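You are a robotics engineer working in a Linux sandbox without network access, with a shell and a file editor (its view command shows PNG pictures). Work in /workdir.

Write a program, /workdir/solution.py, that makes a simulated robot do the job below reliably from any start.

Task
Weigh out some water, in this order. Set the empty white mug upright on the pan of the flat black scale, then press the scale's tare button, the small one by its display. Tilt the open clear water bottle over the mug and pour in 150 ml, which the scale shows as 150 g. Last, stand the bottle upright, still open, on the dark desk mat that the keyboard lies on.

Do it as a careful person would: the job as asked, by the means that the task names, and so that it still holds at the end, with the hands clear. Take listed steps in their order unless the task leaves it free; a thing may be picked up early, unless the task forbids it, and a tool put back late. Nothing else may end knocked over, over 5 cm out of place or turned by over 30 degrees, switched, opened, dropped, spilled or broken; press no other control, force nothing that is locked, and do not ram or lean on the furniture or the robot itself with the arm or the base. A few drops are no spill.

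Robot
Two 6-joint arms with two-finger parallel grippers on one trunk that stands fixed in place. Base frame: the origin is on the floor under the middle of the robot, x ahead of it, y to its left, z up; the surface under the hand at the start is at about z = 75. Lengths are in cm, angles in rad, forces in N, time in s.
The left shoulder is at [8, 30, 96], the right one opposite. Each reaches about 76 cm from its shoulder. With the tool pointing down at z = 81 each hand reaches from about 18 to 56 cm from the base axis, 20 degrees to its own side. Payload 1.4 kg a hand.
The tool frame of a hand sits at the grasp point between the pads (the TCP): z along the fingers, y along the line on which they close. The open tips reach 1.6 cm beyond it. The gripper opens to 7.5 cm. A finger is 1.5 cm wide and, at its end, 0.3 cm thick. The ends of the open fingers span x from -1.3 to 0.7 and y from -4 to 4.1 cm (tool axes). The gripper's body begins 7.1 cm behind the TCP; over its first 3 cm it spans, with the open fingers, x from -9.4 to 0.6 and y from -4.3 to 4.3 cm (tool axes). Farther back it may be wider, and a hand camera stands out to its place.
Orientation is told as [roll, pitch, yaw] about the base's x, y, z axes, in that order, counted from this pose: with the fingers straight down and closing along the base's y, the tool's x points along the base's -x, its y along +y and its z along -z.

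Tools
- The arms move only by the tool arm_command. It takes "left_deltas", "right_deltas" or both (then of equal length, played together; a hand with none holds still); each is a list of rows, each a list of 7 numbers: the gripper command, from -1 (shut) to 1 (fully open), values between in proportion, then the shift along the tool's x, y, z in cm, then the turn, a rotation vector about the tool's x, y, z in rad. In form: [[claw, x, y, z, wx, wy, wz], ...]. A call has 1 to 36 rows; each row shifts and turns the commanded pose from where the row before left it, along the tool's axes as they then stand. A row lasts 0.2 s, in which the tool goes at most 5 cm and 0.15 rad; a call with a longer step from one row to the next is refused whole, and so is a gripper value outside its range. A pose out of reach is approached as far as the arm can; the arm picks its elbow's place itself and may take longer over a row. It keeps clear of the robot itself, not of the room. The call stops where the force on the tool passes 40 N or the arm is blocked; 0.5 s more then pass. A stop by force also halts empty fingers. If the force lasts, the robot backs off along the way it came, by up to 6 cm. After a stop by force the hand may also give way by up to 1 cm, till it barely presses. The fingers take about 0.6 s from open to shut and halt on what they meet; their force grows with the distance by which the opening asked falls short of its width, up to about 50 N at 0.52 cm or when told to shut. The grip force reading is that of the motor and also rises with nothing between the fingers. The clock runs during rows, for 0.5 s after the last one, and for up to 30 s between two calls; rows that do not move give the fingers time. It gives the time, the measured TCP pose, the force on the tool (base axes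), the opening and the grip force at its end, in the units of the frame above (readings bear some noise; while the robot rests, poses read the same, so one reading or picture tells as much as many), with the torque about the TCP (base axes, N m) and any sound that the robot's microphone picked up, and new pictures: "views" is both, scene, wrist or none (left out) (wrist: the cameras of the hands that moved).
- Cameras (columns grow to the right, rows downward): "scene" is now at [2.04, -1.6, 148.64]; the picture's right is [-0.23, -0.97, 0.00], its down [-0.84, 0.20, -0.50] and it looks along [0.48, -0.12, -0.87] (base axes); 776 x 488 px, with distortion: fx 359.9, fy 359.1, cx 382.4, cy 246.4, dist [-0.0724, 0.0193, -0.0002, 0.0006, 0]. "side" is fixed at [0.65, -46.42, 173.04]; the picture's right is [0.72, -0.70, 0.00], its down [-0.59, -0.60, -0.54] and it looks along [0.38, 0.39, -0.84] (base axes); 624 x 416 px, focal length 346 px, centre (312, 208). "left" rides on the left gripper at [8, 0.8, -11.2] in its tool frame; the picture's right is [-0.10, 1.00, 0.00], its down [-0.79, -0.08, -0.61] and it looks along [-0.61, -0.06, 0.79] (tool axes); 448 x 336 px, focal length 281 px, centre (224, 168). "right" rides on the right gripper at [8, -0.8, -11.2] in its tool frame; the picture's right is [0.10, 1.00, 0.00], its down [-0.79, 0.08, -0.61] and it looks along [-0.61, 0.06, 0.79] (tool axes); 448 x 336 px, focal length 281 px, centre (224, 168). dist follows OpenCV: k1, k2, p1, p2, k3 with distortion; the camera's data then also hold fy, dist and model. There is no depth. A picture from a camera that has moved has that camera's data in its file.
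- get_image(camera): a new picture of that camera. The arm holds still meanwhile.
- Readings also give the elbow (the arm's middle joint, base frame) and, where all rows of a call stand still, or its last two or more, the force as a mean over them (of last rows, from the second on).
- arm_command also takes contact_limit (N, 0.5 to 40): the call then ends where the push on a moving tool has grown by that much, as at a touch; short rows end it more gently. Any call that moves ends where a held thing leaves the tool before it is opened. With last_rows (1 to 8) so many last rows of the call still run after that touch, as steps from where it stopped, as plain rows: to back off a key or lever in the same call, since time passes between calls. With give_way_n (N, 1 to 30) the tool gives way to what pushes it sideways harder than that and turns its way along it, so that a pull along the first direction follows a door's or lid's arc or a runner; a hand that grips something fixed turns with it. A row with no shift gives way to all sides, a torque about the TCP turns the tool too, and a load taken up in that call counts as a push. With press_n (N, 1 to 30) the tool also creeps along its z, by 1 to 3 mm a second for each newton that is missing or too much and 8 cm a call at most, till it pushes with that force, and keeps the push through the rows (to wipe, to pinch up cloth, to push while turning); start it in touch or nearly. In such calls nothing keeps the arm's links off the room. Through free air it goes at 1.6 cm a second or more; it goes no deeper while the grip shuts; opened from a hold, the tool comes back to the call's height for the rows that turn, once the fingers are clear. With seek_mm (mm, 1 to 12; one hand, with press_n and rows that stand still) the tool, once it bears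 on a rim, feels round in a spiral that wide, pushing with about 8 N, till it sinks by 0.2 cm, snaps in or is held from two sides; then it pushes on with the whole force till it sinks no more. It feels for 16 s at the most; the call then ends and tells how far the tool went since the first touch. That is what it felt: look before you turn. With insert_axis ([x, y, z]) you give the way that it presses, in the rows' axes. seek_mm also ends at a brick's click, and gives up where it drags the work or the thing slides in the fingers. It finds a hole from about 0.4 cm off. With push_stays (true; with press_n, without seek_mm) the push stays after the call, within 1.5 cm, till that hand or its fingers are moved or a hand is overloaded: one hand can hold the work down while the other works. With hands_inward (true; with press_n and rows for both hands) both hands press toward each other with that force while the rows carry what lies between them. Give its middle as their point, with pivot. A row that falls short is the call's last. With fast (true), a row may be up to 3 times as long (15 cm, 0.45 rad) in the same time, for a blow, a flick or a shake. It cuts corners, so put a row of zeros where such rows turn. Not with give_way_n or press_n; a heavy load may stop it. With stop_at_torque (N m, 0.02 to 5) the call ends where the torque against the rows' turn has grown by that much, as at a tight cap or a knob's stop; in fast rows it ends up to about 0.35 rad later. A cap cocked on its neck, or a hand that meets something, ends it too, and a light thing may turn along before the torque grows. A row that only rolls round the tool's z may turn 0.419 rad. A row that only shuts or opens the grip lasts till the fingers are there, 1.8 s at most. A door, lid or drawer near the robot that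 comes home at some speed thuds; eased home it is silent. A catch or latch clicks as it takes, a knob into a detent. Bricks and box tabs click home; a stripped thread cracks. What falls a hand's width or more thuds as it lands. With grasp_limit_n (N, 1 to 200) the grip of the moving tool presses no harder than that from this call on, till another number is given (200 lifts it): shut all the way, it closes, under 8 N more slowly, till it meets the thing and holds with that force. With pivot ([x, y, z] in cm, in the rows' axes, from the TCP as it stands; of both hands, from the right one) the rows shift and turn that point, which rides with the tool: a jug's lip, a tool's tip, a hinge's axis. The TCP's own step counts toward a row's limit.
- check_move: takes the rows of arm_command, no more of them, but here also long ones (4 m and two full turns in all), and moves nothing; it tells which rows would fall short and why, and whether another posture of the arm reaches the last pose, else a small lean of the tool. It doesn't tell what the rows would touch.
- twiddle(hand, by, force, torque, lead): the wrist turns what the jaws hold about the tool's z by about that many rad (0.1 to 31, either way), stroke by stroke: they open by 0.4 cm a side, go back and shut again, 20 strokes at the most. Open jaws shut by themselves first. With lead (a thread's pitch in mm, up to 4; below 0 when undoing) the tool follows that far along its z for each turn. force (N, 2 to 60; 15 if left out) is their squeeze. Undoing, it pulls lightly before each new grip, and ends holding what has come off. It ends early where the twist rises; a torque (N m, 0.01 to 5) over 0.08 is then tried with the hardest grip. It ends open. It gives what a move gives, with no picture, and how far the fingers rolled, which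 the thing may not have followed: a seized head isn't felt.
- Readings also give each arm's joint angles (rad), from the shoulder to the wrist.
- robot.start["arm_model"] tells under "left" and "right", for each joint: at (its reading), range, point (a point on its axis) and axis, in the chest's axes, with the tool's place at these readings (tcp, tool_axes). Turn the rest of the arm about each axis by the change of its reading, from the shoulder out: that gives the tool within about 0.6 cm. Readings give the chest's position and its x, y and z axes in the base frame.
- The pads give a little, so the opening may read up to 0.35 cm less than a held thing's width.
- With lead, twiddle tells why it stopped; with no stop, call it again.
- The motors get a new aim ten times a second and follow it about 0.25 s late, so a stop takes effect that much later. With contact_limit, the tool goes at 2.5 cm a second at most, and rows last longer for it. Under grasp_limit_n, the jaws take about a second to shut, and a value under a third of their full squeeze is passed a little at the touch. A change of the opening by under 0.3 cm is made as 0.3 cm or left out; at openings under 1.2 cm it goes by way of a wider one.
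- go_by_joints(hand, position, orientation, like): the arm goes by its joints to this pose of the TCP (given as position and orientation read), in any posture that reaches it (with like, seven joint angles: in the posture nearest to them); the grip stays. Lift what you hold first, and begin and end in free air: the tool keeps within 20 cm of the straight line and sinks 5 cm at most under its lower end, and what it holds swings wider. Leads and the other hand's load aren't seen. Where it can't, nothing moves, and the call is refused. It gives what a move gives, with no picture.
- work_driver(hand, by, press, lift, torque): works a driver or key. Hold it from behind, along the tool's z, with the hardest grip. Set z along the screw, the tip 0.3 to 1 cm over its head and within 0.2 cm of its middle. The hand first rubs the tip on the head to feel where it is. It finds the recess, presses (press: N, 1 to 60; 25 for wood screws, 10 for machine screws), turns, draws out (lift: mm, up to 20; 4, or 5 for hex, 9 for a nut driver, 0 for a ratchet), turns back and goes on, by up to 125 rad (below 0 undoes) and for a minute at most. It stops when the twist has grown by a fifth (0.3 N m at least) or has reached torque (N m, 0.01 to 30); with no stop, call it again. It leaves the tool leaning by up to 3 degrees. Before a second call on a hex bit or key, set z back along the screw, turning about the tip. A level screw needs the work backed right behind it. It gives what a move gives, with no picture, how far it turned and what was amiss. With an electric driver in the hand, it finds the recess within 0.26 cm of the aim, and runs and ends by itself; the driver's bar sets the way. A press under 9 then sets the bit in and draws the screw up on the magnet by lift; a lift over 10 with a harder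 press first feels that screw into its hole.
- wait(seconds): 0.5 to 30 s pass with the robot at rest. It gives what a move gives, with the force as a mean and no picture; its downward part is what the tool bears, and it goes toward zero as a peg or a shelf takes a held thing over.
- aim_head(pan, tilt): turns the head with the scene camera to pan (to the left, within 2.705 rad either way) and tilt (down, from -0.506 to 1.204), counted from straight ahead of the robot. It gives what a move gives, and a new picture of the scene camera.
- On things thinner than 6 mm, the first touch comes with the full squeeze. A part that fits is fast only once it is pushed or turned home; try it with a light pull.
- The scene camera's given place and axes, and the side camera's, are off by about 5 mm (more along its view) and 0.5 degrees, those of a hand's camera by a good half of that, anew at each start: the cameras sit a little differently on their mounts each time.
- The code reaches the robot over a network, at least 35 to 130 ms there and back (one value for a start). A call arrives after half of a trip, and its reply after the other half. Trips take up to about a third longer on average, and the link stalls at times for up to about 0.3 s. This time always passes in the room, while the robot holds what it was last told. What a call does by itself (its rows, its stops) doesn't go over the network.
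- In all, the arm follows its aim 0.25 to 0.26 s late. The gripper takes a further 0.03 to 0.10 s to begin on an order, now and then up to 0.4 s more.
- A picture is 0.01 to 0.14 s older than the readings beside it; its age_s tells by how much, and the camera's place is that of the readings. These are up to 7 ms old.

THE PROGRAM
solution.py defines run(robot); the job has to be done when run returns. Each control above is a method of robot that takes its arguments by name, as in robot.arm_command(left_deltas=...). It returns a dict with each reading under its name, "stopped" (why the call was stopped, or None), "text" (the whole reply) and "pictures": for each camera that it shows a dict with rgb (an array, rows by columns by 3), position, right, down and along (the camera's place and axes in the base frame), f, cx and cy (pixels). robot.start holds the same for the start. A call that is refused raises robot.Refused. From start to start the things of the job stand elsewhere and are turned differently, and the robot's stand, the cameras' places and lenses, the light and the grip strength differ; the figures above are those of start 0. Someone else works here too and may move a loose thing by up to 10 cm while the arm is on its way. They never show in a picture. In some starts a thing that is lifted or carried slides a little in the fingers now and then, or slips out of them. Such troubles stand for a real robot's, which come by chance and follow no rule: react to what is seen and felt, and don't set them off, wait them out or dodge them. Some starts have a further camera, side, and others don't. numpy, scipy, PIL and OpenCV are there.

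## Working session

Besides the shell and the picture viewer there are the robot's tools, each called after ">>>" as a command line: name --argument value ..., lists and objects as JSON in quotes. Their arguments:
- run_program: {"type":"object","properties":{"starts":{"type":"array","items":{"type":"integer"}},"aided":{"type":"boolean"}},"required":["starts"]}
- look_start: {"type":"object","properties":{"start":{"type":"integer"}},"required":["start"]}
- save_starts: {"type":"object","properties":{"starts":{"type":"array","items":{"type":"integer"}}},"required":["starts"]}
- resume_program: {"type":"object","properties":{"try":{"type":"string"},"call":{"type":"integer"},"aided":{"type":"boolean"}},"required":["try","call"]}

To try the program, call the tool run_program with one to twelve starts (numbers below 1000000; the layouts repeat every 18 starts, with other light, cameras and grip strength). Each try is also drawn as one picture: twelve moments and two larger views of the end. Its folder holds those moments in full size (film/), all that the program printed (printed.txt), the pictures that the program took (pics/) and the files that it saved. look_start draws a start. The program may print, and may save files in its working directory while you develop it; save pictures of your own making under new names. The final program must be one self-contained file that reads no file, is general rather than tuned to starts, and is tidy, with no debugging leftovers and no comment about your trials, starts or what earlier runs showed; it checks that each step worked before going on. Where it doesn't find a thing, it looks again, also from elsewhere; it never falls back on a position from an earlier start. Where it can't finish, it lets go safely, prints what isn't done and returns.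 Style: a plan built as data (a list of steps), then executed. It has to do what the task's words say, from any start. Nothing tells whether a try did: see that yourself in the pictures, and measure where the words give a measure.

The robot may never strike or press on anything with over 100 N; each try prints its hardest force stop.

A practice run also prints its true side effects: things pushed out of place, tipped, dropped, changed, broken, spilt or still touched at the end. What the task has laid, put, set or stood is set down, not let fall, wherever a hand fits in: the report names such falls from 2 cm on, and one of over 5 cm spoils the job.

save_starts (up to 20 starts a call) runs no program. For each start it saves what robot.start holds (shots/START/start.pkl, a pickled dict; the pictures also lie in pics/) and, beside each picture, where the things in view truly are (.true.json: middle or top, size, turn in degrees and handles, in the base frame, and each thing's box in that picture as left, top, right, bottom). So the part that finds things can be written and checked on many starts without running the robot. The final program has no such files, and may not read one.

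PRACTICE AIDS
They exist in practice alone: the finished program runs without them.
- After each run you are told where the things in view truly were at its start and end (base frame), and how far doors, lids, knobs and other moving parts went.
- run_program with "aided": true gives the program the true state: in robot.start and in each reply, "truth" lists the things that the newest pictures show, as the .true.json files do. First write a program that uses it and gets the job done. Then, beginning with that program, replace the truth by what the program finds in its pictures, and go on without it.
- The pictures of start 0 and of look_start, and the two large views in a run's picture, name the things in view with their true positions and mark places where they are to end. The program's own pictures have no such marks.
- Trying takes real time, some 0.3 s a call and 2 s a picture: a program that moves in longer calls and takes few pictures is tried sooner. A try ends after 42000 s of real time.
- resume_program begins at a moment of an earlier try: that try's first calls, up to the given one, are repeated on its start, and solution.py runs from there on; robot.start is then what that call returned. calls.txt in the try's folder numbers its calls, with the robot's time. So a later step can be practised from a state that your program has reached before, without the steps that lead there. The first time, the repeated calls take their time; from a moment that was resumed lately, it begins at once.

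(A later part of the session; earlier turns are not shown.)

```bash
cd /workdir/runs/021_start210; n=$(grep -n TROUBLE log.txt | head -1 | cut -d: -f1); sed -n "$((n-22)),$((n+4))p" log.txt | cut -c1-170; grep -n "pick_bottle/take" log.txt | cut -c1-150 | tail -12
```

```text
    find_standing bottle_score 2 [53.15 11.05 75.  ] 1.57
#54 t84.2 watch/take_post/travel r n21 [ 45.71 -14.1   94.26] F [4.  0.4 0.4] w 7.48 0.0 
#55    locate panel_outline q 1.00 at [55.65 -5.87 76.49] d [ 0.8  -0.64 -0.31] rot [-0.1 -0.5 -0.2]
#55    locate mug_outline q 0.94 at [55.29 -7.61 77.68] d [ 0.77 -1.53  0.88] rot [-0.  -2.4 -0.1]
#55    READ 0 exp 0 true tilt 0
#57    READ 0 exp 0 true tilt 0
#59    READ 0 exp 0 true tilt 0
    find_standing bottle_score 2 [53.15 11.05 75.  ] 1.55
#62 t93.0 pick_bottle/travel l n21 [44.15 24.19 86.41] F [0.2 1.2 2.9] w 7.5 0.0 
#63    locate bottle_outline q 0.58 at [54.7   9.36 73.79] d [ 1.55 -1.69 -1.21] rot [-0.5 -0.3 -0. ]
#64 t95.2 pick_bottle/close_in/line l n7 [47.74 18.34 83.92] F [-3.8  1.8  2. ] w 7.5 0.0 
#65 t96.0 pick_bottle/close_in/line/settle l n1 [48.35 18.56 84.03] F [-1.7  0.5  0.8] w 7.5 0.1 
#66    locate bottle_outline q 0.61 at [54.42  9.46 73.84] d [-0.28  0.1   0.05] rot [0.7 0.7 0.1]
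#67 t97.9 pick_bottle/close_in/line l n5 [50.34 15.22 83.96] F [-6.3  1.3  2.9] w 7.5 0.1 
#68    locate bottle_outline q 0.61 at [54.45  9.55 73.97] d [0.03 0.09 0.13] rot [0.7 0.2 0.2]
#69 t99.7 pick_bottle/close_in/line l n5 [52.78 12.1  83.36] F [-3.5  1.1  1.9] w 7.5 0.1 
#70    locate bottle_outline q 0.59 at [54.48 10.08 74.09] d [0.03 0.52 0.12] rot [ 1.4  1.8 -0.1]
#71 t102.0 pick_bottle/line l n7 [55.49  9.14 82.93] F [-3.4  1.3  2.4] w 7.5 0.0 
#72 t102.8 pick_bottle/line/settle l n1 [55.33  9.03 82.65] F [-5.3  2.2  3.8] w 7.5 0.0 
#73 t105.4 pick_bottle/take/grip l n2 [55.29  8.95 82.69] F [-1.8  0.8  2. ] w 5.74 10.8 
#74    SLIDE bottle q 0.61 [-0.  0. -0.] [-0. -0.  0.] seat [-0.03 -0.19 -1.29]
#75 t107.4 pick_bottle/take/line l n6 [53.9   9.55 82.92] F [ 2.   0.8 -6.1] w 5.72 9.6 
TROUBLE <run_path>.Trouble: the left hand did not get where it should
#76    SLIDE bottle q 0.62 [-0.  0. -0.] [-0. -0.  0.] seat [-0.03 -0.19 -1.29]
#77 t109.4 let_go/carry_to l n6 [55.13  9.29 86.17] F [ 4.7 -1.3 -4.1] w 5.72 9.9 
#78 t110.4 let_go/carry_to/settle l n2 [55.31  9.05 86.64] F [ 2.3 -1.  -7.8] w 5.72 10.2 
#79    SLIDE bottle q 0.59 [-0.  0. -0.] [-0. -0.  0.] seat [-0.03 -0.19 -1.29]
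172:#158 t244.8 pick_bottle/take/line l n6 [54.54  8.08 83.41] F [ 0.6  0.2 -6.8] w 5.82 10.6 
217:#198 t312.7 pick_bottle/take/grip l n2 [56.74  8.02 82.87] F [-6.2  0.2  1.8] w 5.8 9.4 
219:#200 t315.3 pick_bottle/take/line l n6 [55.41  8.7  83.12] F [ 0.7 -0.4 -5.8] w 5.68 11.5 
266:#242 t386.7 pick_bottle/take/grip l n2 [57.9   9.16 82.59] F [-4.1  0.3  3. ] w 5.66 11.3 
268:#244 t388.7 pick_bottle/take/line l n6 [56.53  9.81 82.84] F [ 2.1 -0.2 -6.1] w 5.66 11.4 
309:#280 t453.2 pick_bottle/take/grip l n2 [57.82  8.14 82.8 ] F [-3.2  1.5  1.2] w 5.68 11.2 
311:#282 t455.3 pick_bottle/take/line l n6 [56.44  8.68 83.06] F [ 7.2 -1.1 -8.6] w 5.7 12.4 
353:#319 t522.5 pick_bottle/take/grip l n2 [58.4   8.55 82.63] F [-1.1  0.7  0.5] w 5.68 11.3 
355:#321 t524.5 pick_bottle/take/line l n6 [57.02  9.03 82.82] F [ 1.5  0.  -7.1] w 5.68 10.9 
356:#322 t526.1 pick_bottle/take/line/settle l n5 [57.31  8.74 85.17] F [ 2.8 -1.1 -6.4] w 5.66 11.0 
357:#323 t527.3 pick_bottle/take/line/settle l n3 [57.86  8.56 86.09] F [ 0.4 -1.1 -6.6] w 5.66 10.3 
358:#324 t528.1 pick_bottle/take/line/settle l n1 [58.18  8.39 86.6 ] F [-4.6  1.5 -5.1] w 5.66 10.3 
```

```bash
cd /workdir/runs; grep "stand_bottle" 021_start210/log.txt | cut -c1-130; for r in 019_start64 014_start12 015_start42; do grep "stand_bottle/\(lower\|release/grip\|carry\)" $r/log.txt | tail -n 5 | cut -c1-120; done; grep "set_mug/\(lower\|release/grip\|carry\)" 021_start210/log.txt | cut -c1-120
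```

```text
#433 t599.6 stand_bottle/carry_to l n15 [71.52 20.   88.99] F [-12.    0.3  -0.4] w 5.62 8.2 
#434 t600.8 stand_bottle/carry_to/settle l n3 [71.38 20.42 87.88] F [-9.   0.1  0.4] w 5.62 8.6 
#435 t601.6 stand_bottle/carry_to/settle l n1 [71.23 20.44 87.13] F [-8.   0.5 -0.9] w 5.62 8.7 
#437 t604.0 stand_bottle/lower l n7 [71.33 20.45 84.27] F [-4.6  0.6  0.5] w 5.62 8.4 
#438 t605.2 stand_bottle/lower l n3 [71.6  20.37 84.32] F [-2.2 -0.3  1.6] w 5.62 8.5 
#439 t606.5 stand_bottle/release/grip l n2 [71.87 20.39 84.78] F [-2.3  0.5  1.7] w 7.5 0.0 
#440 t609.1 stand_bottle/release/line l n10 [65.04 24.35 84.21] F [ 4.2 -0.9 -2. ] w 7.5 0.1 
#441 t610.1 stand_bottle/release/line/settle l n2 [64.93 24.39 85.58] F [ 7.3 -0.4 -3.9] w 7.5 0.1 
#161 t193.6 stand_bottle/carry_to/settle l n2 [31.89 59.93 89.33] F [ 0.4  4.9 -4.8] w 6.0 8.5 
#163 t196.1 stand_bottle/lower l n7 [31.92 59.87 86.61] F [ 0.5 -2.3 -1. ] w 6.0 9.1 
#164 t197.3 stand_bottle/lower l n3 [31.98 59.76 85.4 ] F [ 0.1 -1.9 -1. ] w 6.0 9.2 
#165 t198.6 stand_bottle/lower l n3 [32.02 59.9  85.32] F [-0.3 -5.1  3.2] w 6.0 8.7 
#166 t199.8 stand_bottle/release/grip l n2 [32.11 60.05 85.24] F [-0.3  0.1  1.2] w 7.5 0.1 
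#187 t175.7 stand_bottle/carry_to/carry l n17 [70.61 20.42 86.58] F [-15.1  -2.2  -0.7] w 5.83 9.0 
#188 t176.8 stand_bottle/carry_to/carry/settle l n2 [70.35 20.7  86.31] F [ 6.7  0.3 -3. ] w 5.8 8.7 
#190 t178.9 stand_bottle/lower l n6 [70.31 20.61 83.98] F [-9.  -0.7  1.3] w 5.8 8.9 
#191 t180.1 stand_bottle/lower l n3 [70.54 20.47 83.78] F [-4.8  0.3  1.2] w 5.8 8.5 
#192 t181.3 stand_bottle/release/grip l n2 [70.86 20.45 84.17] F [-2.6 -0.7  0.3] w 7.5 0.1 
#215 t172.3 stand_bottle/carry_to/carry l n14 [68.8  14.92 87.66] F [-7.1 -0.2 -1.5] w 5.85 11.2 
#216 t173.2 stand_bottle/carry_to/carry/settle l n1 [68.67 15.2  87.61] F [-1.7 -0.8 -3.1] w 5.85 11.3 
#218 t175.5 stand_bottle/lower l n7 [68.5  15.35 84.56] F [-4.3  0.8 -0.8] w 5.85 10.7 
#219 t176.6 stand_bottle/lower l n3 [68.76 15.16 84.29] F [-4.8  0.8  1.2] w 5.85 10.8 
#220 t178.4 stand_bottle/release/grip l n2 [68.73 15.08 84.28] F [ 0.3  0.  -0.1] w 7.51 0.0 
#28 t44.4 set_mug/carry_to r n18 [52.78 -3.54 88.12] F [-1.5 -1.1 -2.7] w 0.62 53.0 
#29 t45.4 set_mug/carry_to/settle r n2 [52.83 -3.16 87.6 ] F [-6.9 -5.7 -4.5] w 0.62 52.9 
#33 t48.1 set_mug/lower r n6 [53.11 -2.84 85.19] F [ 0.1  0.4 -0.9] w 0.62 52.7 
#34 t49.6 set_mug/lower r n4 [53.1  -2.78 85.11] F [3.4 2.5 4.6] w 0.62 53.1 
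#35 t50.8 set_mug/release/grip r n2 [53.45 -2.57 85.03] F [0.5 0.2 0.5] w 4.22 0.0 
```

```bash
cd /workdir/dev; ls src; grep -n "norm(shift) > 4" src/*.py; cat build.sh; ls ../runs | tail -20
```

```text
a_head.py
b_kin.py
c_motion.py
d_view.py
e_outline.py
f_find.py
f_read.py
g_plan.py
h_job.py
src/c_motion.py:164:            if np.linalg.norm(shift) > 4 or not self.follow([goal], 0.5):
#!/bin/bash
# build.sh [extra dev file]: concatenate the parts into solution.py
cd /workdir/dev; cat src/*.py $@ > ../solution.py; python3 -m py_compile ../solution.py && wc -l ../solution.py
017_start1001
017_start64
017_start82
019_start100
019_start1000
019_start64
019_start82
020_start200
020_start201
020_start202
020_start203
020_start204
020_start205
020_start206
020_start207
020_start208
020_start209
020_start210
020_start211
021_start210
```

```bash
cd /workdir/dev; cat src/c_motion.py
```

```text
# ---------------------------------------------------------------- paths

MIN_SLACK = 0.06
FREE_Z = DESK_Z + BOTTLE_H + 0.7            # nothing within reach stands higher


def joint_line(a, b, step=0.05):
    return np.linspace(a, b, 2 + int(np.abs(b - a).max() / step))


def find_path(start, goal, passable, box, tries=600):
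    """Corners of a way between two points of a search space, by two trees that grow together."""
    if passable(start, goal):
        return [start, goal]
    rng = np.random.default_rng(0)
    trees = [[(start, None)], [(goal, None)]]

    def grow(tree, point, reach):
        near = min(range(len(tree)), key=lambda i: np.linalg.norm(tree[i][0] - point))
        origin = tree[near][0]
        point = origin + (point - origin) * min(1, reach / (np.linalg.norm(point - origin) + 1e-9))
        if not passable(origin, point):
            return False
        tree.append((point, near))
        return True

    def branch(tree):
        points, index = [], len(tree) - 1
        while index is not None:
            point, index = tree[index]
            points.append(point)
        return points

    for k in range(tries):
        one, other = trees[k % 2], trees[1 - k % 2]
        if grow(one, rng.uniform(*box), rng.uniform(0.2, 1.0)) and grow(other, one[-1][0], np.inf):
            corners = branch(trees[0])[::-1] + branch(trees[1])[1:]
            for _ in range(30):
                fine = np.concatenate([np.linspace(a, b, 4)[:-1] for a, b in zip(corners, corners[1:])] + [[goal]])
                i, j = np.sort(rng.choice(len(fine), 2, replace=False))
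                if i // 3 < (j - 1) // 3 and passable(fine[i], fine[j]):
                    corners = corners[:(i + 2) // 3] + [fine[i], fine[j]] + corners[j // 3 + 1:]
            return corners
    return None


def plan_way(space, start, goal, to_joints, box, margin):
    """Joint angles along a free way.  Near its ends it may be as tight as the ends are."""
    ends = to_joints(np.array([start, goal]))
    tight, stiff = space.clearance(ends) - 0.3, space.arm.slack(ends) - 0.02
    if not np.isfinite(ends).all():
        return None

    def passable(a, b):
        points = joint_line(a, b)
        away = np.linalg.norm(points[:, None] - np.array([start, goal]), axis=-1)
        q = to_joints(points)
        return bool((space.arm.slack(q) >= np.minimum(MIN_SLACK, (stiff + 0.3 * away).min(1))).all()
                    and (space.clearance(q) >= np.minimum(margin, (tight + 4 * away).min(1))).all())

    corners = find_path(start, goal, passable, box)
    if corners is None:
        return None
    return to_joints(np.concatenate([joint_line(a, b) for a, b in zip(corners, corners[1:])]))


def plan_carry(space, here, goal):
    """Poses, as low as may be, that take a load to `goal` untipped: it only shifts and turns about the vertical."""
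    spin = wrap(bearing(goal[:3, 1]) - bearing(here[:3, 1]))
    start, end = np.append(here[:3, 3] / 20, 0), np.append(goal[:3, 3] / 20, spin)

    def joints(points):
        poses = np.tile(np.eye(4), (len(points), 1, 1))
        poses[:, :3, :3], poses[:, :3, 3] = turn(points[:, 3:] * UP) @ here[:3, :3], points[:, :3] * 20
        return space.arm.joints(poses)

    for rise in (0.0, 0.25, 0.7):
        low, high = np.minimum(start, end) - (0.7, 0.7, 0, 0.7), np.maximum(start, end) + (0.7, 0.7, rise, 0.7)
        way = plan_way(space, start, end, joints, (low, high), 1.5)
        if way is not None:
            return [*space.arm.poses(way[:-1]), goal]
    return None


# ---------------------------------------------------------------- the robot

class Hand:
    """One arm with its gripper and camera."""

    def __init__(self, rig, name):
        self.rig, self.name = rig, name
        self.arm = Kinematics(rig.reading["arm_model"][name], np.array(rig.reading["chest position"]))
        self.opening = 7.5          # the opening last asked for
        self.camera = np.linalg.inv(self.pose) @ View(name, rig.reading["pictures"][name]).pose
        self.load = None            # balls of what it holds, in the tool frame

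    def read(self, what):
        return np.array(self.rig.reading[f"{self.name}_{what}"])

    @property
    def pose(self):
        axes = Rotation.from_euler("xyz", self.read("orientation")).as_matrix() @ np.diag([-1.0, 1, -1])
        return frame(axes, self.read("position"))

    @property
    def q(self):
        return self.arm.joints(self.pose)[0]

    @property
    def width(self):
        return float(self.read("gripper_width"))

    def shape(self, opening=None):
        balls = hand_balls(self.width if opening is None else opening)
        return balls if self.load is None else np.vstack([balls, self.load])

    @property
    def other(self):
        return next(hand for hand in self.rig.hands.values() if hand is not self)

    def balls(self, shape=None):
        centres, radii = self.arm.balls(self.q, self.shape() if shape is None else shape)
        return centres[0], radii

    def space(self, columns=(), shape=None, floor=DESK_Z):
        centres, radii = self.other.balls()
        return Space(self.arm, self.shape() if shape is None else shape, list(columns), (centres[None], radii), floor)

    def send(self, steps, **options):
        """Play (shift, rotation vector) steps; tells whether they ran to their end."""
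        claw = float(np.clip(self.opening / 3.75 - 1, -1, 1))
        rows = [[claw, *map(float, shift), *map(float, rot)] for shift, rot in steps]
        for k in range(0, len(rows), 36):
            if self.rig.call("arm_command", **{f"{self.name}_deltas": rows[k:k + 36]}, **options)["stopped"]:
                return False
        return True

    def grip(self, opening, **options):
        self.opening = opening
        self.send([(np.zeros(3), np.zeros(3))] * 2, **options)

    def follow(self, poses, speed=1.0, **options):
        """Go through these poses, easing in and out; speed 1 is 15 cm or 0.6 rad a second."""
        poses = [self.pose, *poses]
        steps = [difference(a, b) for a, b in zip(poses, poses[1:])]
        cost = [max(np.linalg.norm(s) / 3.0, np.linalg.norm(r) / 0.12, 1e-6) / speed for s, r in steps]
        marks = np.concatenate([[0], np.cumsum(cost)])
        n = int(np.ceil(marks[-1] + min(2.0, marks[-1])))
        pace = np.minimum(np.minimum(np.arange(1, n + 1), np.arange(n, 0, -1)), 3)
        aims = [poses[0]]
        for mark in np.cumsum(pace) / pace.sum() * marks[-1]:
            k = min(np.searchsorted(marks, mark) - 1, len(steps) - 1)
            part = (mark - marks[k]) / cost[k]
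            aims.append(poses[k] @ frame(turn(steps[k][1] * part), steps[k][0] * part))
        return self.send([difference(a, b) for a, b in zip(aims, aims[1:])], **options)

    def settle(self, goal, within=0.25):
        """Make up for the sag and friction of the joints."""
        for _ in range(3):
            shift, rot = difference(self.pose, goal)
            if np.linalg.norm(shift) < within and np.linalg.norm(rot) < within / 10:
                return
            if np.linalg.norm(shift) > 4 or not self.follow([goal], 0.5):
                raise Trouble(f"the {self.name} hand did not get where it should")

    def move(self, poses, speed=1.0, within=0.6):
        if not self.follow(poses, speed):
            raise Trouble(f"the {self.name} hand was stopped: {self.rig.reading['stopped']}")
        self.settle(poses[-1], within)

    def line(self, goal, speed=0.6, within=0.25):
        self.move(between(self.pose, goal), speed, within)

    def travel(self, goal, space, within=0.6):
        """Take the empty hand to a pose round whatever stands in the way."""
        start, end = self.q, self.arm.joints(goal)[0]
        low = np.maximum(np.minimum(start, end) - 0.8, self.arm.low)
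        high = np.minimum(np.maximum(start, end) + 0.8, self.arm.high)
        for margin in (4.0, 2.5, 1.5):
            way = plan_way(space, start, end, lambda q: q, (low, high), margin)
            if way is not None:
                return self.move(list(self.arm.poses(way)), 1.0, within)
        raise Trouble(f"the {self.name} hand finds no free way")

    def lower(self, rest):
        """Bring the load down, to about `rest`, till the hand no longer sinks when it is asked to."""
        aim = shifted(rest, -0.3 * UP)
        for _ in range(5):
            before = self.pose[2, 3]
            if not self.follow(between(self.pose, aim), 0.25, contact_limit=22) or before - self.pose[2, 3] < 0.4:
                return
            aim = frame(rest[:3, :3], at_height(rest[:3, 3], self.pose[2, 3] - 1.1))

    def rise(self):
        """Draw the hand straight up over all that stands, leaning it outward only as far as the wrist needs."""
        here = self.pose
        centres, radii = self.balls()
        top = here[2, 3] + FREE_Z + 1.5 - (centres[:, 2] - radii)[LINK_BALLS:].min()
        out = unit(at_height(here[:3, 3] - self.arm.base, 0))
        poses = []
        for z in np.arange(here[2, 3] + 1, top + 0.5):
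            leans = [frame(turn(np.cross(out, UP) * a) @ here[:3, :3], at_height(here[:3, 3], z) + 6 * a * out)
                     for a in np.arange(0, 1.5, 0.02)]
            poses.append(leans[int(np.argmax(np.minimum(self.arm.slack(self.arm.joints(leans)), 0.1)))])
        if poses:
            self.move(poses, 0.7, 1.0)


class Rig:
    """The robot with its latest readings."""

    def __init__(self, robot):
        self.robot, self.reading = robot, dict(robot.start)
        self.room_cameras = [name for name in ("scene", "side") if name in robot.start["pictures"]]
        self.hands = {name: Hand(self, name) for name in HANDS}

    def call(self, tool, **arguments):
        try:
            reply = getattr(self.robot, tool)(**arguments)
        except self.robot.Refused as refusal:
            raise Trouble(f"{tool} was refused: {refusal}") from refusal
        self.reading.update(reply)
        return reply

    def wait(self, seconds):
        self.call("wait", seconds=seconds)

    def balls(self):
        return np.vstack([np.column_stack(hand.balls(hand_balls(hand.width))) for hand in self.hands.values()])

    def picture(self, camera):
        return self.call("get_image", camera=camera)["pictures"][camera]

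    def look(self, camera):
        return View(camera, self.picture(camera), self.balls())

    def look_round(self):
        return [self.look(camera) for camera in self.room_cameras]
```

```bash
cd /workdir/dev; sed -i 's/np.linalg.norm(shift) > 4 or/np.linalg.norm(shift) > 7 or/' src/c_motion.py; ./build.sh; cat src/h_job.py
```

```text
1988 ../solution.py


# ---------------------------------------------------------------- pouring

RUN_ON = 0.25               # s for which water still arrives after the picture that ends the pour


class Gauge:
    """A cloud of guesses at the grams in the mug and at the tilt, in degrees, at which the bottle brims.

    Beyond that tilt the water runs as over a weir, and the brim recedes as it runs."""

    def __init__(self, grams, tilt, n=6000):
        self.rng, self.tilt = np.random.default_rng(0), tilt
        self.guesses = self.rng.uniform((grams, tilt, 1.3, 10), (grams, 105, 2.5, 25), (n, 4)).T

    @property
    def grams(self):
        return self.guesses[0]

    def flows(self):
        _, brim, weir, _ = self.guesses
        return weir * np.maximum(self.tilt - brim, 0) ** 2

    def tilt_for(self, flow, period):
        """The tilt that keeps up this flow through the next period, rather too low than too high."""
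        _, brim, weir, grams_per_degree = self.guesses
        return np.percentile(brim + np.sqrt(flow / weir) + flow * period / grams_per_degree, 35)

    def advance(self, seconds, tilt):
        grams, brim, weir, grams_per_degree = self.guesses
        noise = self.rng.standard_t(3, self.guesses.shape)
        grams += 0.25 * noise[0]
        brim += 0.12 * noise[1]
        weir *= np.exp(0.02 * noise[2].clip(-4, 4))
        grams_per_degree *= np.exp(0.03 * noise[3].clip(-4, 4))
        for self.tilt in np.interp(np.arange(8), (1, 5), (self.tilt, tilt)):
            run = np.minimum(self.flows(), 60) * seconds / 8
            grams += run
            brim += run / grams_per_degree

    def weigh(self, shown, steady=False):
        weights = (1 + ((self.grams - shown) / 4.5) ** 2) ** -4
        self.guesses = self.guesses[:, self.rng.choice(len(weights), len(weights), p=weights / weights.sum())]
        self.guesses[0] = shown if steady else self.grams.clip(shown - 6, shown + 6)


class Post:
    """A hand's camera at rest over the scale, with where the display and the mug show from there."""

    def __init__(self, hand, scale, mug):
        self.hand, view = hand, hand.rig.look(hand.name)
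        self.scale, panel_quality = locate(view, panel_outline, scale, 5.0, PANEL_SPREAD, (-3, -1.5, 0, 1.5, 3))
        self.mug, mug_quality = locate(view, mug_outline, frame(origin=mug.foot), 5.0)
        self.reader = Reader(view, self.scale)
        self.good = panel_quality > 0.55 and mug_quality > 0.35 and self.reader.read(view, 0) is not None

    def look(self):
        return self.hand.rig.look(self.hand.name)

    def steady_reading(self, expected):
        """What the display shows once it has come to rest."""
        last = None
        for _ in range(6):
            self.hand.rig.wait(0.8)
            grams = self.reader.read(self.look(), expected)
            if grams is not None and last is not None and abs(grams - last) <= 1:
                return grams
            last = grams
        raise Trouble("the display shows no steady number")


class Spout:
    """Tips the bottle over the mug, and keeps its mouth in place by sightings of the ring on its neck."""

    def __init__(self, hold, pour, rim):
        self.hold, self.hand, self.pour, self.rim = hold, hold.hand, pour, rim
        self.seat = np.linalg.inv(pour.grip.pose(np.zeros(3), 0))
        self.offset, self.spread = -hold.sag, 1.5 ** 2 * np.eye(3)         # the true place less the read one

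    @property
    def bottle(self):
        return shifted(self.hand.pose @ self.hold.slide @ self.seat, self.offset)

    @property
    def tilt(self):
        return np.arccos(min(self.bottle[2, 2], 1))

    @property
    def hand_tilt(self):
        """The tilt in degrees by the joints alone, which tell small changes more finely than the camera."""
        return np.degrees(np.arccos((self.hand.pose @ self.seat)[2, 2]))

    @property
    def secure(self):
        """Whether the bottle is still well behind the fingertips."""
        return self.hold.firm and self.hold.slide[:3, 3] @ self.seat[:3, 0] < self.pour.grip.depth + 0.8

    def pose(self, tilt):
        return self.hold.amend(self.pour.pose(self.rim - self.offset, tilt))

    def miss(self):
        return self.pour.mouth(self.rim, self.tilt) - apply(self.bottle, BOTTLE_H * UP)

    def sight(self, post, view, reach):
        """Weigh in one sighting, which tells little along the line of sight; says whether the ring showed."""
        expected = shifted(self.bottle, apply(post.mug, MUG_H * UP) - self.rim)
        found, quality = locate(view, ring_outline, expected, reach, depths=(0,))
        self.spread = self.spread + 0.12 ** 2 * np.eye(3)
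        if quality < 0.42:
            return False
        ring = apply(found, RING_H * UP)
        ray = unit(ring - view.eye)
        gain = self.spread @ np.linalg.inv(self.spread + 0.2 ** 2 * np.eye(3) + 5.0 ** 2 * np.outer(ray, ray))
        self.offset = self.offset + gain @ (ring - apply(expected, RING_H * UP))
        self.spread = self.spread - gain @ self.spread
        return True

    def swing(self, tilt, speed):
        tilts = np.linspace(self.tilt, tilt, 2 + int(abs(tilt - self.tilt) / 0.07))[1:]
        self.hand.move([self.pose(a) for a in tilts], speed, 0.35)

    def nudge(self, *steps):
        """Tip on by these angles, a row for each, and take up half of the mouth's miss."""
        miss = self.miss()
        size = np.linalg.norm(miss)
        mend = miss * min(0.5, 0.7 / size) if size > 0.3 else np.zeros(3)
        tilts = self.tilt + np.cumsum([0, *steps])
        poses = [self.pose(tilts[0])] + [shifted(self.pose(a), mend) for a in tilts[1:]]
        if not self.hand.send([difference(a, b) for a, b in zip(poses, poses[1:])]):
            raise Trouble(f"the pouring hand was stopped: {self.hand.rig.reading['stopped']}")

    def run(self, post, gauge):
        """Let the water run at a rate that falls as the mug fills, and cut it off at the target."""
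        period, clock, unread = 1.0, self.hand.rig.reading["time_s"], 0
        while self.tilt < TILTS[-1] and unread < 3 and self.secure:
            view, now = post.look(), self.hand.rig.reading["time_s"]
            period, clock = np.clip(now - clock, 0.8, 3), now
            gauge.advance(period, self.hand_tilt)
            shown = post.reader.read(view, gauge.grams.mean())
            if shown is None or shown < gauge.grams.mean() - 25:
                unread += 1
            else:
                unread = 0
                gauge.weigh(shown)
            left = TARGET_G - gauge.grams.mean()
            if left <= gauge.flows().mean() * (RUN_ON + period / 2) + 0.3:
                break
            short = gauge.tilt_for(np.clip((left - 8) / 3.8, 3.0, 11), period) - gauge.tilt
            self.sight(post, view, 1.5)
            self.nudge(np.radians(np.clip(0.8 * short, -2.5, 0 if unread else 2.0)))
            self.hold.regard()
        self.nudge(*np.radians([-6, -4]))
        gauge.advance(RUN_ON, gauge.tilt)
        gauge.tilt = self.hand_tilt


# ---------------------------------------------------------------- the steps of the job

PARKS = [(swivel, -0.45, 1.5, 1.3, 0, 0) for swivel in (0.9, 1.7, -0.1)]        # joints of the left arm
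LOOKOUTS = [(swivel, -0.05, 1.55, 1.42, 0, 0) for swivel in (-0.6, 0.0, 0.6, 1.2)]


@dataclass
class Kind:
    """How a thing is handled."""
    name: str
    outline: Callable           # what the hand that holds it sees of it
    sure: float                 # the quality from which on that sight is believed
    squeeze: float              # N
    widths: tuple               # readings of the opening that show it between the fingers
    opening: float              # the opening that frees it
    lift: float


MUG = Kind("mug", mug_outline, 0.4, 200, (0.2, 1.3), PINCH_OPENING, SCALE_H + 2.5)
BOTTLE = Kind("bottle", held_bottle_outline, 0.54, 14, (3.5, 7.0), 7.5, LIFT)       # its wall is thin


class Hold:
    """A thing in a hand, and how it has slid in the fingers since it was taken."""

    def __init__(self, hand, kind, planned, foot, balls, away):
        self.hand, self.kind, self.home = hand, kind, hand.pose
        self.error = np.linalg.inv(planned) @ self.home
        self.sag = (self.home - planned)[2, 3] * UP         # how much lower the hand is than it reads
        self.balls, self.away = balls, away                 # its bulk and the hand's way off it, in the tool frame
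        self.seat, self.first_seat = np.linalg.inv(planned) @ frame(origin=foot), None

    @property
    def firm(self):
        return self.kind.widths[0] < self.hand.width < self.kind.widths[1]

    @property
    def slide(self):
        return np.eye(4) if self.first_seat is None else self.seat @ np.linalg.inv(self.first_seat)

    def amend(self, pose):
        """The pose of the hand that puts the thing where `pose` would have put it before it slid."""
        return pose @ np.linalg.inv(self.slide)

    def regard(self):
        """Look how the thing sits in the fingers."""
        view = View(self.hand.name, self.hand.rig.picture(self.hand.name))
        view.pose = self.hand.camera
        seat, quality = locate(view, self.kind.outline, self.seat, 2.2, HELD_SPREAD, (-1, 0, 1))
        if quality > self.kind.sure:
            if self.first_seat is None:
                self.seat = self.first_seat = seat
            elif quality > fit_quality(view, self.kind.outline, self.seat) + 0.15:
                self.seat = seat
        self.hand.load = np.column_stack([apply(self.slide, self.balls[:, :3]), self.balls[:, 3]])

    def check(self):
        if not self.firm:
            raise Trouble(f"the {self.kind.name} is not between the fingers")
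        self.regard()


class Job:
    """What is known of the desk and what has been done, with the actions of the plan."""

    def __init__(self, robot):
        self.rig, self.facts, self.doubts = Rig(robot), set(), 0
        self.scale = self.spots = self.mug = self.bottle = None
        self.mug_sightings, self.presses, self.pours, self.posts = [], [], [], []
        self.hold = self.grip = self.pourer = self.post = self.spout = None
        self.grams, self.wet = 0, False

    # ---- looking

    def columns(self):
        held = self.hold and self.hold.kind
        return ([] if held is MUG else self.mug.columns) + ([] if held is BOTTLE else bottle_columns(self.bottle))

    def raise_to(self, hand, posture):
        q = np.array(posture) * (1 if hand.name == "left" else -1, 1, 1, 1, 1, 1)
        hand.travel(hand.arm.poses(q)[0], hand.space(floor=FREE_Z), 1.5)

    def park(self, posture=PARKS[0]):
        for hand in self.rig.hands.values():
            hand.rise()
        for hand in self.rig.hands.values():
            hand.opening = 7.5
            self.raise_to(hand, posture)

    def viewpoints(self):
        """Pictures of the desk, in batches that take more and more effort."""
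        self.park()
        yield self.rig.look_round()
        if "head pan, tilt" in self.rig.reading:
            ahead, tilt = self.rig.reading["head pan, tilt"]
            views = []
            for pan in (ahead + 0.6, ahead - 0.6):
                self.rig.call("aim_head", pan=pan, tilt=tilt)
                views.append(self.rig.look("scene"))
            self.rig.call("aim_head", pan=ahead, tilt=tilt)
            yield views
        for posture in PARKS[1:]:
            self.park(posture)
            yield self.rig.look_round()
        self.park()
        for hand in self.rig.hands.values():
            views = []
            for posture in LOOKOUTS:
                self.raise_to(hand, posture)
                views.append(self.rig.look(hand.name))
            self.raise_to(hand, PARKS[0])
            yield views

    def recognise(self, views):
        """Note the things that these pictures show; returns the names of those still unknown."""
        doubt = 0.08 * (len({view.camera for view in views}) - 1)
        scale, evidence = find_scale(views)
        if evidence > 0.45 + doubt:
            self.scale = scale
        mat = find_mat(views)
        spots, rooms = ([], []) if mat is None else find_spots(views, mat)
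        if max(rooms, default=0) > 5.5:
            self.spots = spots, rooms
        foot, evidence = find_standing(views, bottle_score)
        self.bottle = foot if evidence > 0.55 + doubt else None
        foot, evidence = find_standing(views, mug_score)
        if self.scale is not None and np.linalg.norm(foot - self.scale[:3, 3]) < 7:
            foot, evidence = find_standing(views, mug_score, self.scale[2, 3], foot)
        self.mug = None
        if evidence > 0.55 + doubt:
            fits = [locate(view, mug_shadow, frame(origin=foot), 1.5, LEVEL_SPREAD, (0,))[0] for view in views]
            self.mug_sightings = list(zip(views, fits))
            self.mug = Mug(foot, find_handle(self.mug_sightings))
        things = {"scale": self.scale, "mat": self.spots, "bottle": self.bottle, "mug": self.mug}
        return [name for name, thing in things.items() if thing is None]

    def survey(self):
        """Find all things, from the more viewpoints the more often a thing was not where it seemed to be."""
        views, missing = [], []
        for effort, batch in enumerate(self.viewpoints(), 2):
            views += batch
            missing = self.recognise(views)
            if not missing and effort >= self.doubts:
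                break
        if missing:
            raise Trouble(f"no picture shows the {' or the '.join(missing)}")
        if np.linalg.norm(self.mug.foot - self.scale[:3, 3]) > 4:
            self.facts.discard("mug set")

    def follow_bottle(self):
        """Note where the bottle stands now, if the room's cameras show it somewhere else."""
        foot, evidence = find_standing(self.rig.look_round(), bottle_score, near=self.bottle)
        if evidence > 0.6 and np.linalg.norm(foot - self.bottle) > 2.5:
            self.bottle = foot

    def sight(self, hand, what, outline, pose, spread=SPREAD):
        view = self.rig.look(hand.name)
        found, quality = locate(view, outline, pose, 4.0, spread)
        if quality < 0.38:
            self.doubts += 1
            raise Trouble(f"the hand's camera does not see the {what} where it should be")
        return view, found

    def close_in(self, hand, what, outline, pose, station, gaps, spread=SPREAD):
        """Lead the hand through station(gap) for each gap, sighting anew the thing that should be at `pose`.

        Returns the motion that takes `pose` to where the thing last showed."""
        gaps, guess = list(gaps), pose
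        for _ in range(len(gaps) + 4):
            _, found = self.sight(hand, what, outline, guess, spread)
            fix, guess = found @ np.linalg.inv(pose), level(found)
            if np.linalg.norm(difference(hand.pose, fix @ station(gaps[0]))[0]) < 0.5 + 0.14 * gaps[0]:
                gaps.pop(0)
            if not gaps:
                return fix
            hand.line(fix @ station(gaps[0]), 0.5)
< truncated lines 335-371 >
...tand whatever is held where it came from, or failing that where it is, and draw the hand off."""
        self.facts -= {"found", "mug held", "watching", "bottle held"}
        spout, self.spout, hold = self.spout, None, self.hold
        if hold is None:
            return
        with suppress(Trouble):
            hold.check()
            if spout is not None:
                spout.swing(0, 0.6)
            self.carry_to(shifted(hold.home, hold.kind.lift * UP))
        if hold.firm:
            hold.hand.lower(shifted(hold.hand.pose, (hold.amend(hold.home) - hold.hand.pose)[2, 3] * UP))
        self.release()

    # ---- the mug

    def pick_mug(self):
        if not self.wet:
            self.facts.discard("tared")
        for _ in range(3):
            hand, grip = self.best_hand(lambda h: plan_pinch(
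                h.space(bottle_columns(self.bottle), hand_balls(PINCH_OPENING), CLUTTER_Z), self.mug, self.scale))
            hand.opening = PINCH_OPENING
            hand.travel(grip.pose(self.mug, 7), hand.space(self.columns(), floor=CLUTTER_Z))
            view, found = self.sight(hand, "mug", mug_outline, frame(origin=self.mug.foot))
            self.mug_sightings.append((view, found))
            before = self.mug.handle
            self.mug = Mug(at_height(apply(found, MUG_H * UP), self.mug.foot[2]), find_handle(self.mug_sightings))
            if abs(wrap(self.mug.handle - before)) < 0.35:
                break
        hand.line(grip.pose(self.mug, 7))
        mug = frame(origin=self.mug.foot)
        fix = self.close_in(hand, "mug", mug_outline, mug, partial(grip.pose, self.mug), (7, 3.5))
        hand.line(fix @ grip.pose(self.mug), 0.4)
        self.mug = Mug(at_height(apply(fix, self.mug.rim), self.mug.foot[2]), self.mug.handle)
        self.grip, here = grip, hand.pose
        self.take(Hold(hand, MUG, grip.pose(self.mug), self.mug.foot, balls_in(here, self.mug.balls), 7 * here[2, :3]))

    def follow_scale(self):
        """Note where the scale lies now, if the room's cameras show it somewhere else; says whether they do."""
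        found, evidence = find_scale(self.rig.look_round(), self.scale)
        moved = evidence > 0.45 and np.linalg.norm(apply(found, DISPLAY) - apply(self.scale, DISPLAY)) > 2.5
        if moved:
            self.scale = found
        return moved

    def set_mug(self):
        hand = self.hold.hand
        for attempt in range(3):
            space = hand.space(self.columns(), hand_balls(PINCH_OPENING), CLUTTER_Z)
            ease, goal = plan_mug_goal(space, self.grip, self.mug, self.scale)
            if ease <= 0:
                raise Trouble("the pan is out of reach")
            rest = self.grip.pose(goal) @ self.hold.error
            self.carry_to(shifted(rest, 2.5 * UP))
            if attempt == 2 or not self.follow_scale():
                break
        hand.lower(self.hold.amend(rest))
        self.mug = goal
        self.release()
        _, found = self.sight(hand, "mug", mug_outline, frame(origin=goal.foot))
        if np.linalg.norm((apply(found, MUG_H * UP) - goal.rim)[:2]) > 2.5:
            raise Trouble("the mug does not stand where it was set")

    def read_display(self, hand):
        view, found = self.sight(hand, "display", panel_outline, self.scale, PANEL_SPREAD)
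        return Reader(view, found).read(view, 0)

    def press_tare(self, hand, axes, depth):
        """Press the button if the display is legible from there; says whether it then shows zero."""
        def station(gap):
            return tool_pose(axes, TIP, apply(self.scale, BUTTON) + gap * UP)

        hand.opening = 0
        hand.travel(station(5), hand.space(self.columns(), floor=CLUTTER_Z))
        if self.read_display(hand) is None:
            return False
        fix = self.close_in(hand, "display", panel_outline, self.scale, station, (5, 2), PANEL_SPREAD)
        hand.line(fix @ station(1.3), 0.4, 0.2)
        hand.follow(between(hand.pose, fix @ station(-depth)), 0.25, contact_limit=18)
        hand.line(fix @ station(5), 0.5, 1.0)
        self.scale = level(fix @ self.scale, self.scale[2, 3])
        self.rig.wait(1.0)
        return self.read_display(hand) in (-1, 0, 1)

    def tare(self):
        for depth in (1.5, 1.7, 2.2, 2.6):
            hand, axes = self.best_hand(lambda h: plan_press(
                h, h.space(self.columns(), hand_balls(0), 70), self.scale, self.presses[-3:]))
            self.presses.append(axes)
            if self.press_tare(hand, axes, depth):
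                return
        raise Trouble("the display does not go to zero")

    # ---- the bottle

    def bottle_grips(self):
        """The hands and grips that have room at the bottle, the likeliest first: (worth, hand, grip)."""
        grips = []
        for hand, (rank, grip) in itertools.product(self.rig.hands.values(), enumerate(BOTTLE_GRIPS)):
            ease, _ = plan_approach(Space(hand.arm, hand_balls(7.5), self.mug.columns), grip, self.bottle, 0)
            if ease > 0:
                cost = 0.15 * rank + 0.02 * np.linalg.norm(hand.arm.base - self.bottle)
                grips.append((min(ease, 0.7) - cost, hand, grip))
        return sorted(grips, key=lambda option: -option[0])

    def reaches_mat(self, hand, grip, facing, pour=None, posts=()):
        """Whether the hand can carry the bottle from where it stands to the mat, by way of the pour if one is given."""
        others = hand.other.arm.sweep(posts or [hand.other.pose], hand_balls(7.5))
        empty, laden = (Space(hand.arm, shape, self.mug.columns, others) for shape in (hand_balls(7.5), grip.shape))
        ease, approach = plan_approach(empty, grip, self.bottle, facing)
        lifted = approach.pose(self.bottle + LIFT * UP)
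        here = lifted if pour is None else pour.pose(self.mug.rim, 0)
        return ease > 0 and plan_carry(laden, lifted, here) and plan_stand(empty, laden, grip, *self.spots, here)

    def choose_pour(self):
        """Choose a way to pour, unlike those tried, that the other hand can watch and that leads on to the mat."""
        ways = [(worth + more - 0.4 * sum(pour.resembles(tried) for tried in self.pours), hand, pour)
                for worth, hand, grip in self.bottle_grips()
                for more, pour in plan_pours(hand.arm, grip, self.mug, self.scale)]
        rejected = []
        for _, hand, pour in sorted(ways, key=lambda way: -way[0]):
            if len(rejected) > 15 or any(hand is other and pour.resembles(like) for other, like in rejected):
                continue
            posts = plan_watch(hand.other, self.columns(), self.scale, self.mug, pour, hand)
            if posts and self.reaches_mat(hand, pour.grip, pour.toward + pour.twist, pour, posts[:1]):
                self.pourer, self.grip, self.posts = hand, pour.grip, posts
                self.pours.append(pour)
                return
            rejected.append((hand, pour))
        raise Trouble("neither hand has room to take the bottle and pour")

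    def apart(self, hand, others):
        """Those posts from which the hand's camera sees the mug from another side than from any of `others`."""
        def ray(pose):
            return unit((pose @ hand.camera)[:3, 3] - self.mug.rim - 4 * UP)

        return [pose for pose in self.posts if all(ray(pose) @ ray(other) < np.cos(0.45) for other in others)]

    def take_post(self, hand, poses, last_resort=None):
        """Bring the hand to the first of these poses from which the display and the mug show well."""
        tries = []
        while poses and len(tries) < 4:
            tries.append(poses[0])
            poses = [pose for pose in poses if np.linalg.norm((pose - poses[0]) @ hand.camera[:, 3]) > 4]
        for pose in tries if last_resort is None else [*tries[:2], last_resort]:
            with suppress(Trouble):
                hand.travel(pose, hand.space(self.columns(), floor=CLUTTER_Z), 1.0)
                self.post = Post(hand, self.scale, self.mug)
                if self.post.good:
                    return
        raise Trouble("no place is found from which the display and the mug show")

    def check_mug(self, post):
        """Make sure that the mug stands on the pan, and note where."""
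        place = apply(np.linalg.inv(post.scale) @ post.mug, np.zeros(3))
        if abs(place[:2]).max() > 3.6:
            self.facts.discard("mug set")
            raise Trouble("the mug is not on the pan")
        foot = at_height(apply(self.scale, place), self.scale[2, 3])
        if np.linalg.norm(foot - self.mug.foot) > 1.8:
            self.mug = Mug(foot, self.mug.handle)

    def watch(self):
        self.follow_bottle()
        self.choose_pour()
        watcher = self.pourer.other
        if self.pourer.pose[2, 3] < FREE_Z:
            self.pourer.rise()
            self.raise_to(self.pourer, PARKS[0])
        watcher.opening = 7.5
        self.take_post(watcher, self.apart(watcher, self.posts[:1]) + self.posts)
        self.check_mug(self.post)
        if not self.wet and abs(self.post.steady_reading(0)) > 2:
            self.facts.discard("tared")
            raise Trouble("the display does not show zero")

    def pick_bottle(self):
        self.follow_bottle()
        facing = self.pours[-1].toward + self.pours[-1].twist
        if "poured" in self.facts:
            ways = ((hand, grip) for _, hand, grip in self.bottle_grips() if self.reaches_mat(hand, grip, facing))
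            self.pourer, self.grip = next(ways, (self.pourer, self.grip))
        hand, grip, foot = self.pourer, self.grip, self.bottle
        hand.opening = 7.5
        space = hand.space(self.mug.columns, hand_balls(7.5))
        ease, approach = plan_approach(space, grip, foot, facing)
        if ease <= 0:
            raise Trouble("the hand has no room at the bottle")
        gaps = [8, 4.2]
        for gap in (12, 17):
            if merit(space, [[approach.pose(foot, back) for back in (gap - 2, gap)]])[0] < 0.4:
                break
            gaps.insert(0, gap)
        hand.travel(approach.pose(foot, gaps[0]), hand.space(self.columns(), hand_balls(7.5)))
        away = np.linalg.solve(approach.pose(foot), approach.pose(foot, 8))[:3, 3]
        try:
            fix = self.close_in(hand, "bottle", bottle_outline, frame(origin=foot), partial(approach.pose, foot), gaps)
        except Trouble:
            if np.linalg.norm((hand.pose[:3, 3] - foot)[:2]) < 7:
                hand.line(hand.pose @ frame(origin=away / 2), 0.35, 1.0)
            raise
        hand.line(fix @ approach.pose(foot), 0.3)
        self.bottle = at_height(apply(fix, foot + grip.height * UP), foot[2])
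        self.take(Hold(hand, BOTTLE, approach.pose(self.bottle), self.bottle, grip.balls, away))

    def aim(self, spout):
        """Sight the mouth of the tipped bottle from two sides, and bring it over the middle of the mug."""
        watcher, stations, sightings = self.post.hand, [], 0
        while True:
            self.hold.check()
            sightings += spout.sight(self.post, self.post.look(), 4.0)
            stations.append(watcher.pose)
            others = self.apart(watcher, stations)
            if sightings == 2 or len(stations) == 3 + (sightings == 0) or not others:
                break
            self.take_post(watcher, others, watcher.pose)
        if not sightings:
            raise Trouble("the bottle's mouth does not show over the mug")
        spout.swing(SAFE_TILT, 0.4)

    def pour_water(self):
        self.carry_to(self.pours[-1].pose(self.mug.rim + self.hold.sag, 0))
        self.post = Post(self.post.hand, self.scale, self.mug)
        self.check_mug(self.post)
        self.spout = spout = Spout(self.hold, self.pours[-1], self.mug.rim)
        spout.swing(SAFE_TILT, 0.5)
        self.aim(spout)
        self.grams = self.post.steady_reading(self.grams)
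        gauge, self.wet = Gauge(self.grams, spout.hand_tilt), True
        for _ in range(4):
            if self.grams >= TARGET_G - 2:
                break
            if not spout.secure:
                raise Trouble("the bottle is sliding out of the fingers")
            spout.run(self.post, gauge)
            self.grams = self.post.steady_reading(gauge.grams.mean())
            gauge.weigh(self.grams, steady=True)
        spout.swing(0, 0.5)
        self.spout = None
        if self.grams < TARGET_G - 5:
            raise Trouble(f"the scale shows only {self.grams} g")

    def stand_bottle(self):
        hand = self.hold.hand
        self.hold.check()
        empty = hand.space(self.columns(), hand_balls(7.5), DESK_Z + 1)
        plan = plan_stand(empty, hand.space(self.columns()), self.grip, *self.spots, hand.pose)
        if plan is None:
            raise Trouble("no free place on the mat is within reach")
        spot, approach = plan
        rest = approach.pose(spot) @ self.hold.error
        self.carry_to(shifted(rest, HOVER * UP))
        hand.lower(self.hold.amend(rest))
        self.hold.away = np.linalg.solve(approach.pose(spot), approach.pose(spot, 8))[:3, 3]
        self.bottle = spot
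        self.release()
        _, found = self.sight(hand, "bottle", bottle_outline, frame(origin=spot))
        if np.linalg.norm((apply(found, self.grip.height * UP) - spot)[:2]) > 3.5:
            raise Trouble("the bottle does not stand where it was set")


# ---------------------------------------------------------------- the plan

@dataclass
class Step:
    words: str
    action: Callable
    result: str                 # the fact that it brings about
    serves: str = None          # the fact that makes it needless

    def due(self, facts):
        return self.result not in facts and self.serves not in facts


PLAN = [
    Step("find the scale, the mug, the bottle and the mat", Job.survey, "found", serves="bottle set"),
    Step("pick up the mug", Job.pick_mug, "mug held", serves="mug set"),
    Step("set the mug on the scale's pan", Job.set_mug, "mug set"),
    Step("press the tare button", Job.tare, "tared"),
    Step("bring a camera over the display", Job.watch, "watching", serves="poured"),
    Step("pick up the bottle", Job.pick_bottle, "bottle held", serves="bottle set"),
    Step(f"pour in {TARGET_G} g", Job.pour_water, "poured"),
    Step("stand the bottle on the mat", Job.stand_bottle, "bottle set"),
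    Step("draw the hands clear", Job.park, "clear"),
]
MOST_SETBACKS = 7


def run(robot):
    job, setbacks = Job(robot), 0
    while (due := [step for step in PLAN if step.due(job.facts)]) and setbacks < MOST_SETBACKS:
        try:
            due[0].action(job)
            job.facts.add(due[0].result)
        except SETBACK as trouble:
            print(f"Could not {due[0].words}: {trouble}.")
            setbacks += 1
            with suppress(*SETBACK):
                job.let_go()
    if due:
        with suppress(*SETBACK):
            job.park()
        print(f"Not done: {'; '.join(step.words for step in due)}.")
    else:
        print(f"Done; the scale shows {job.grams} g.")
```

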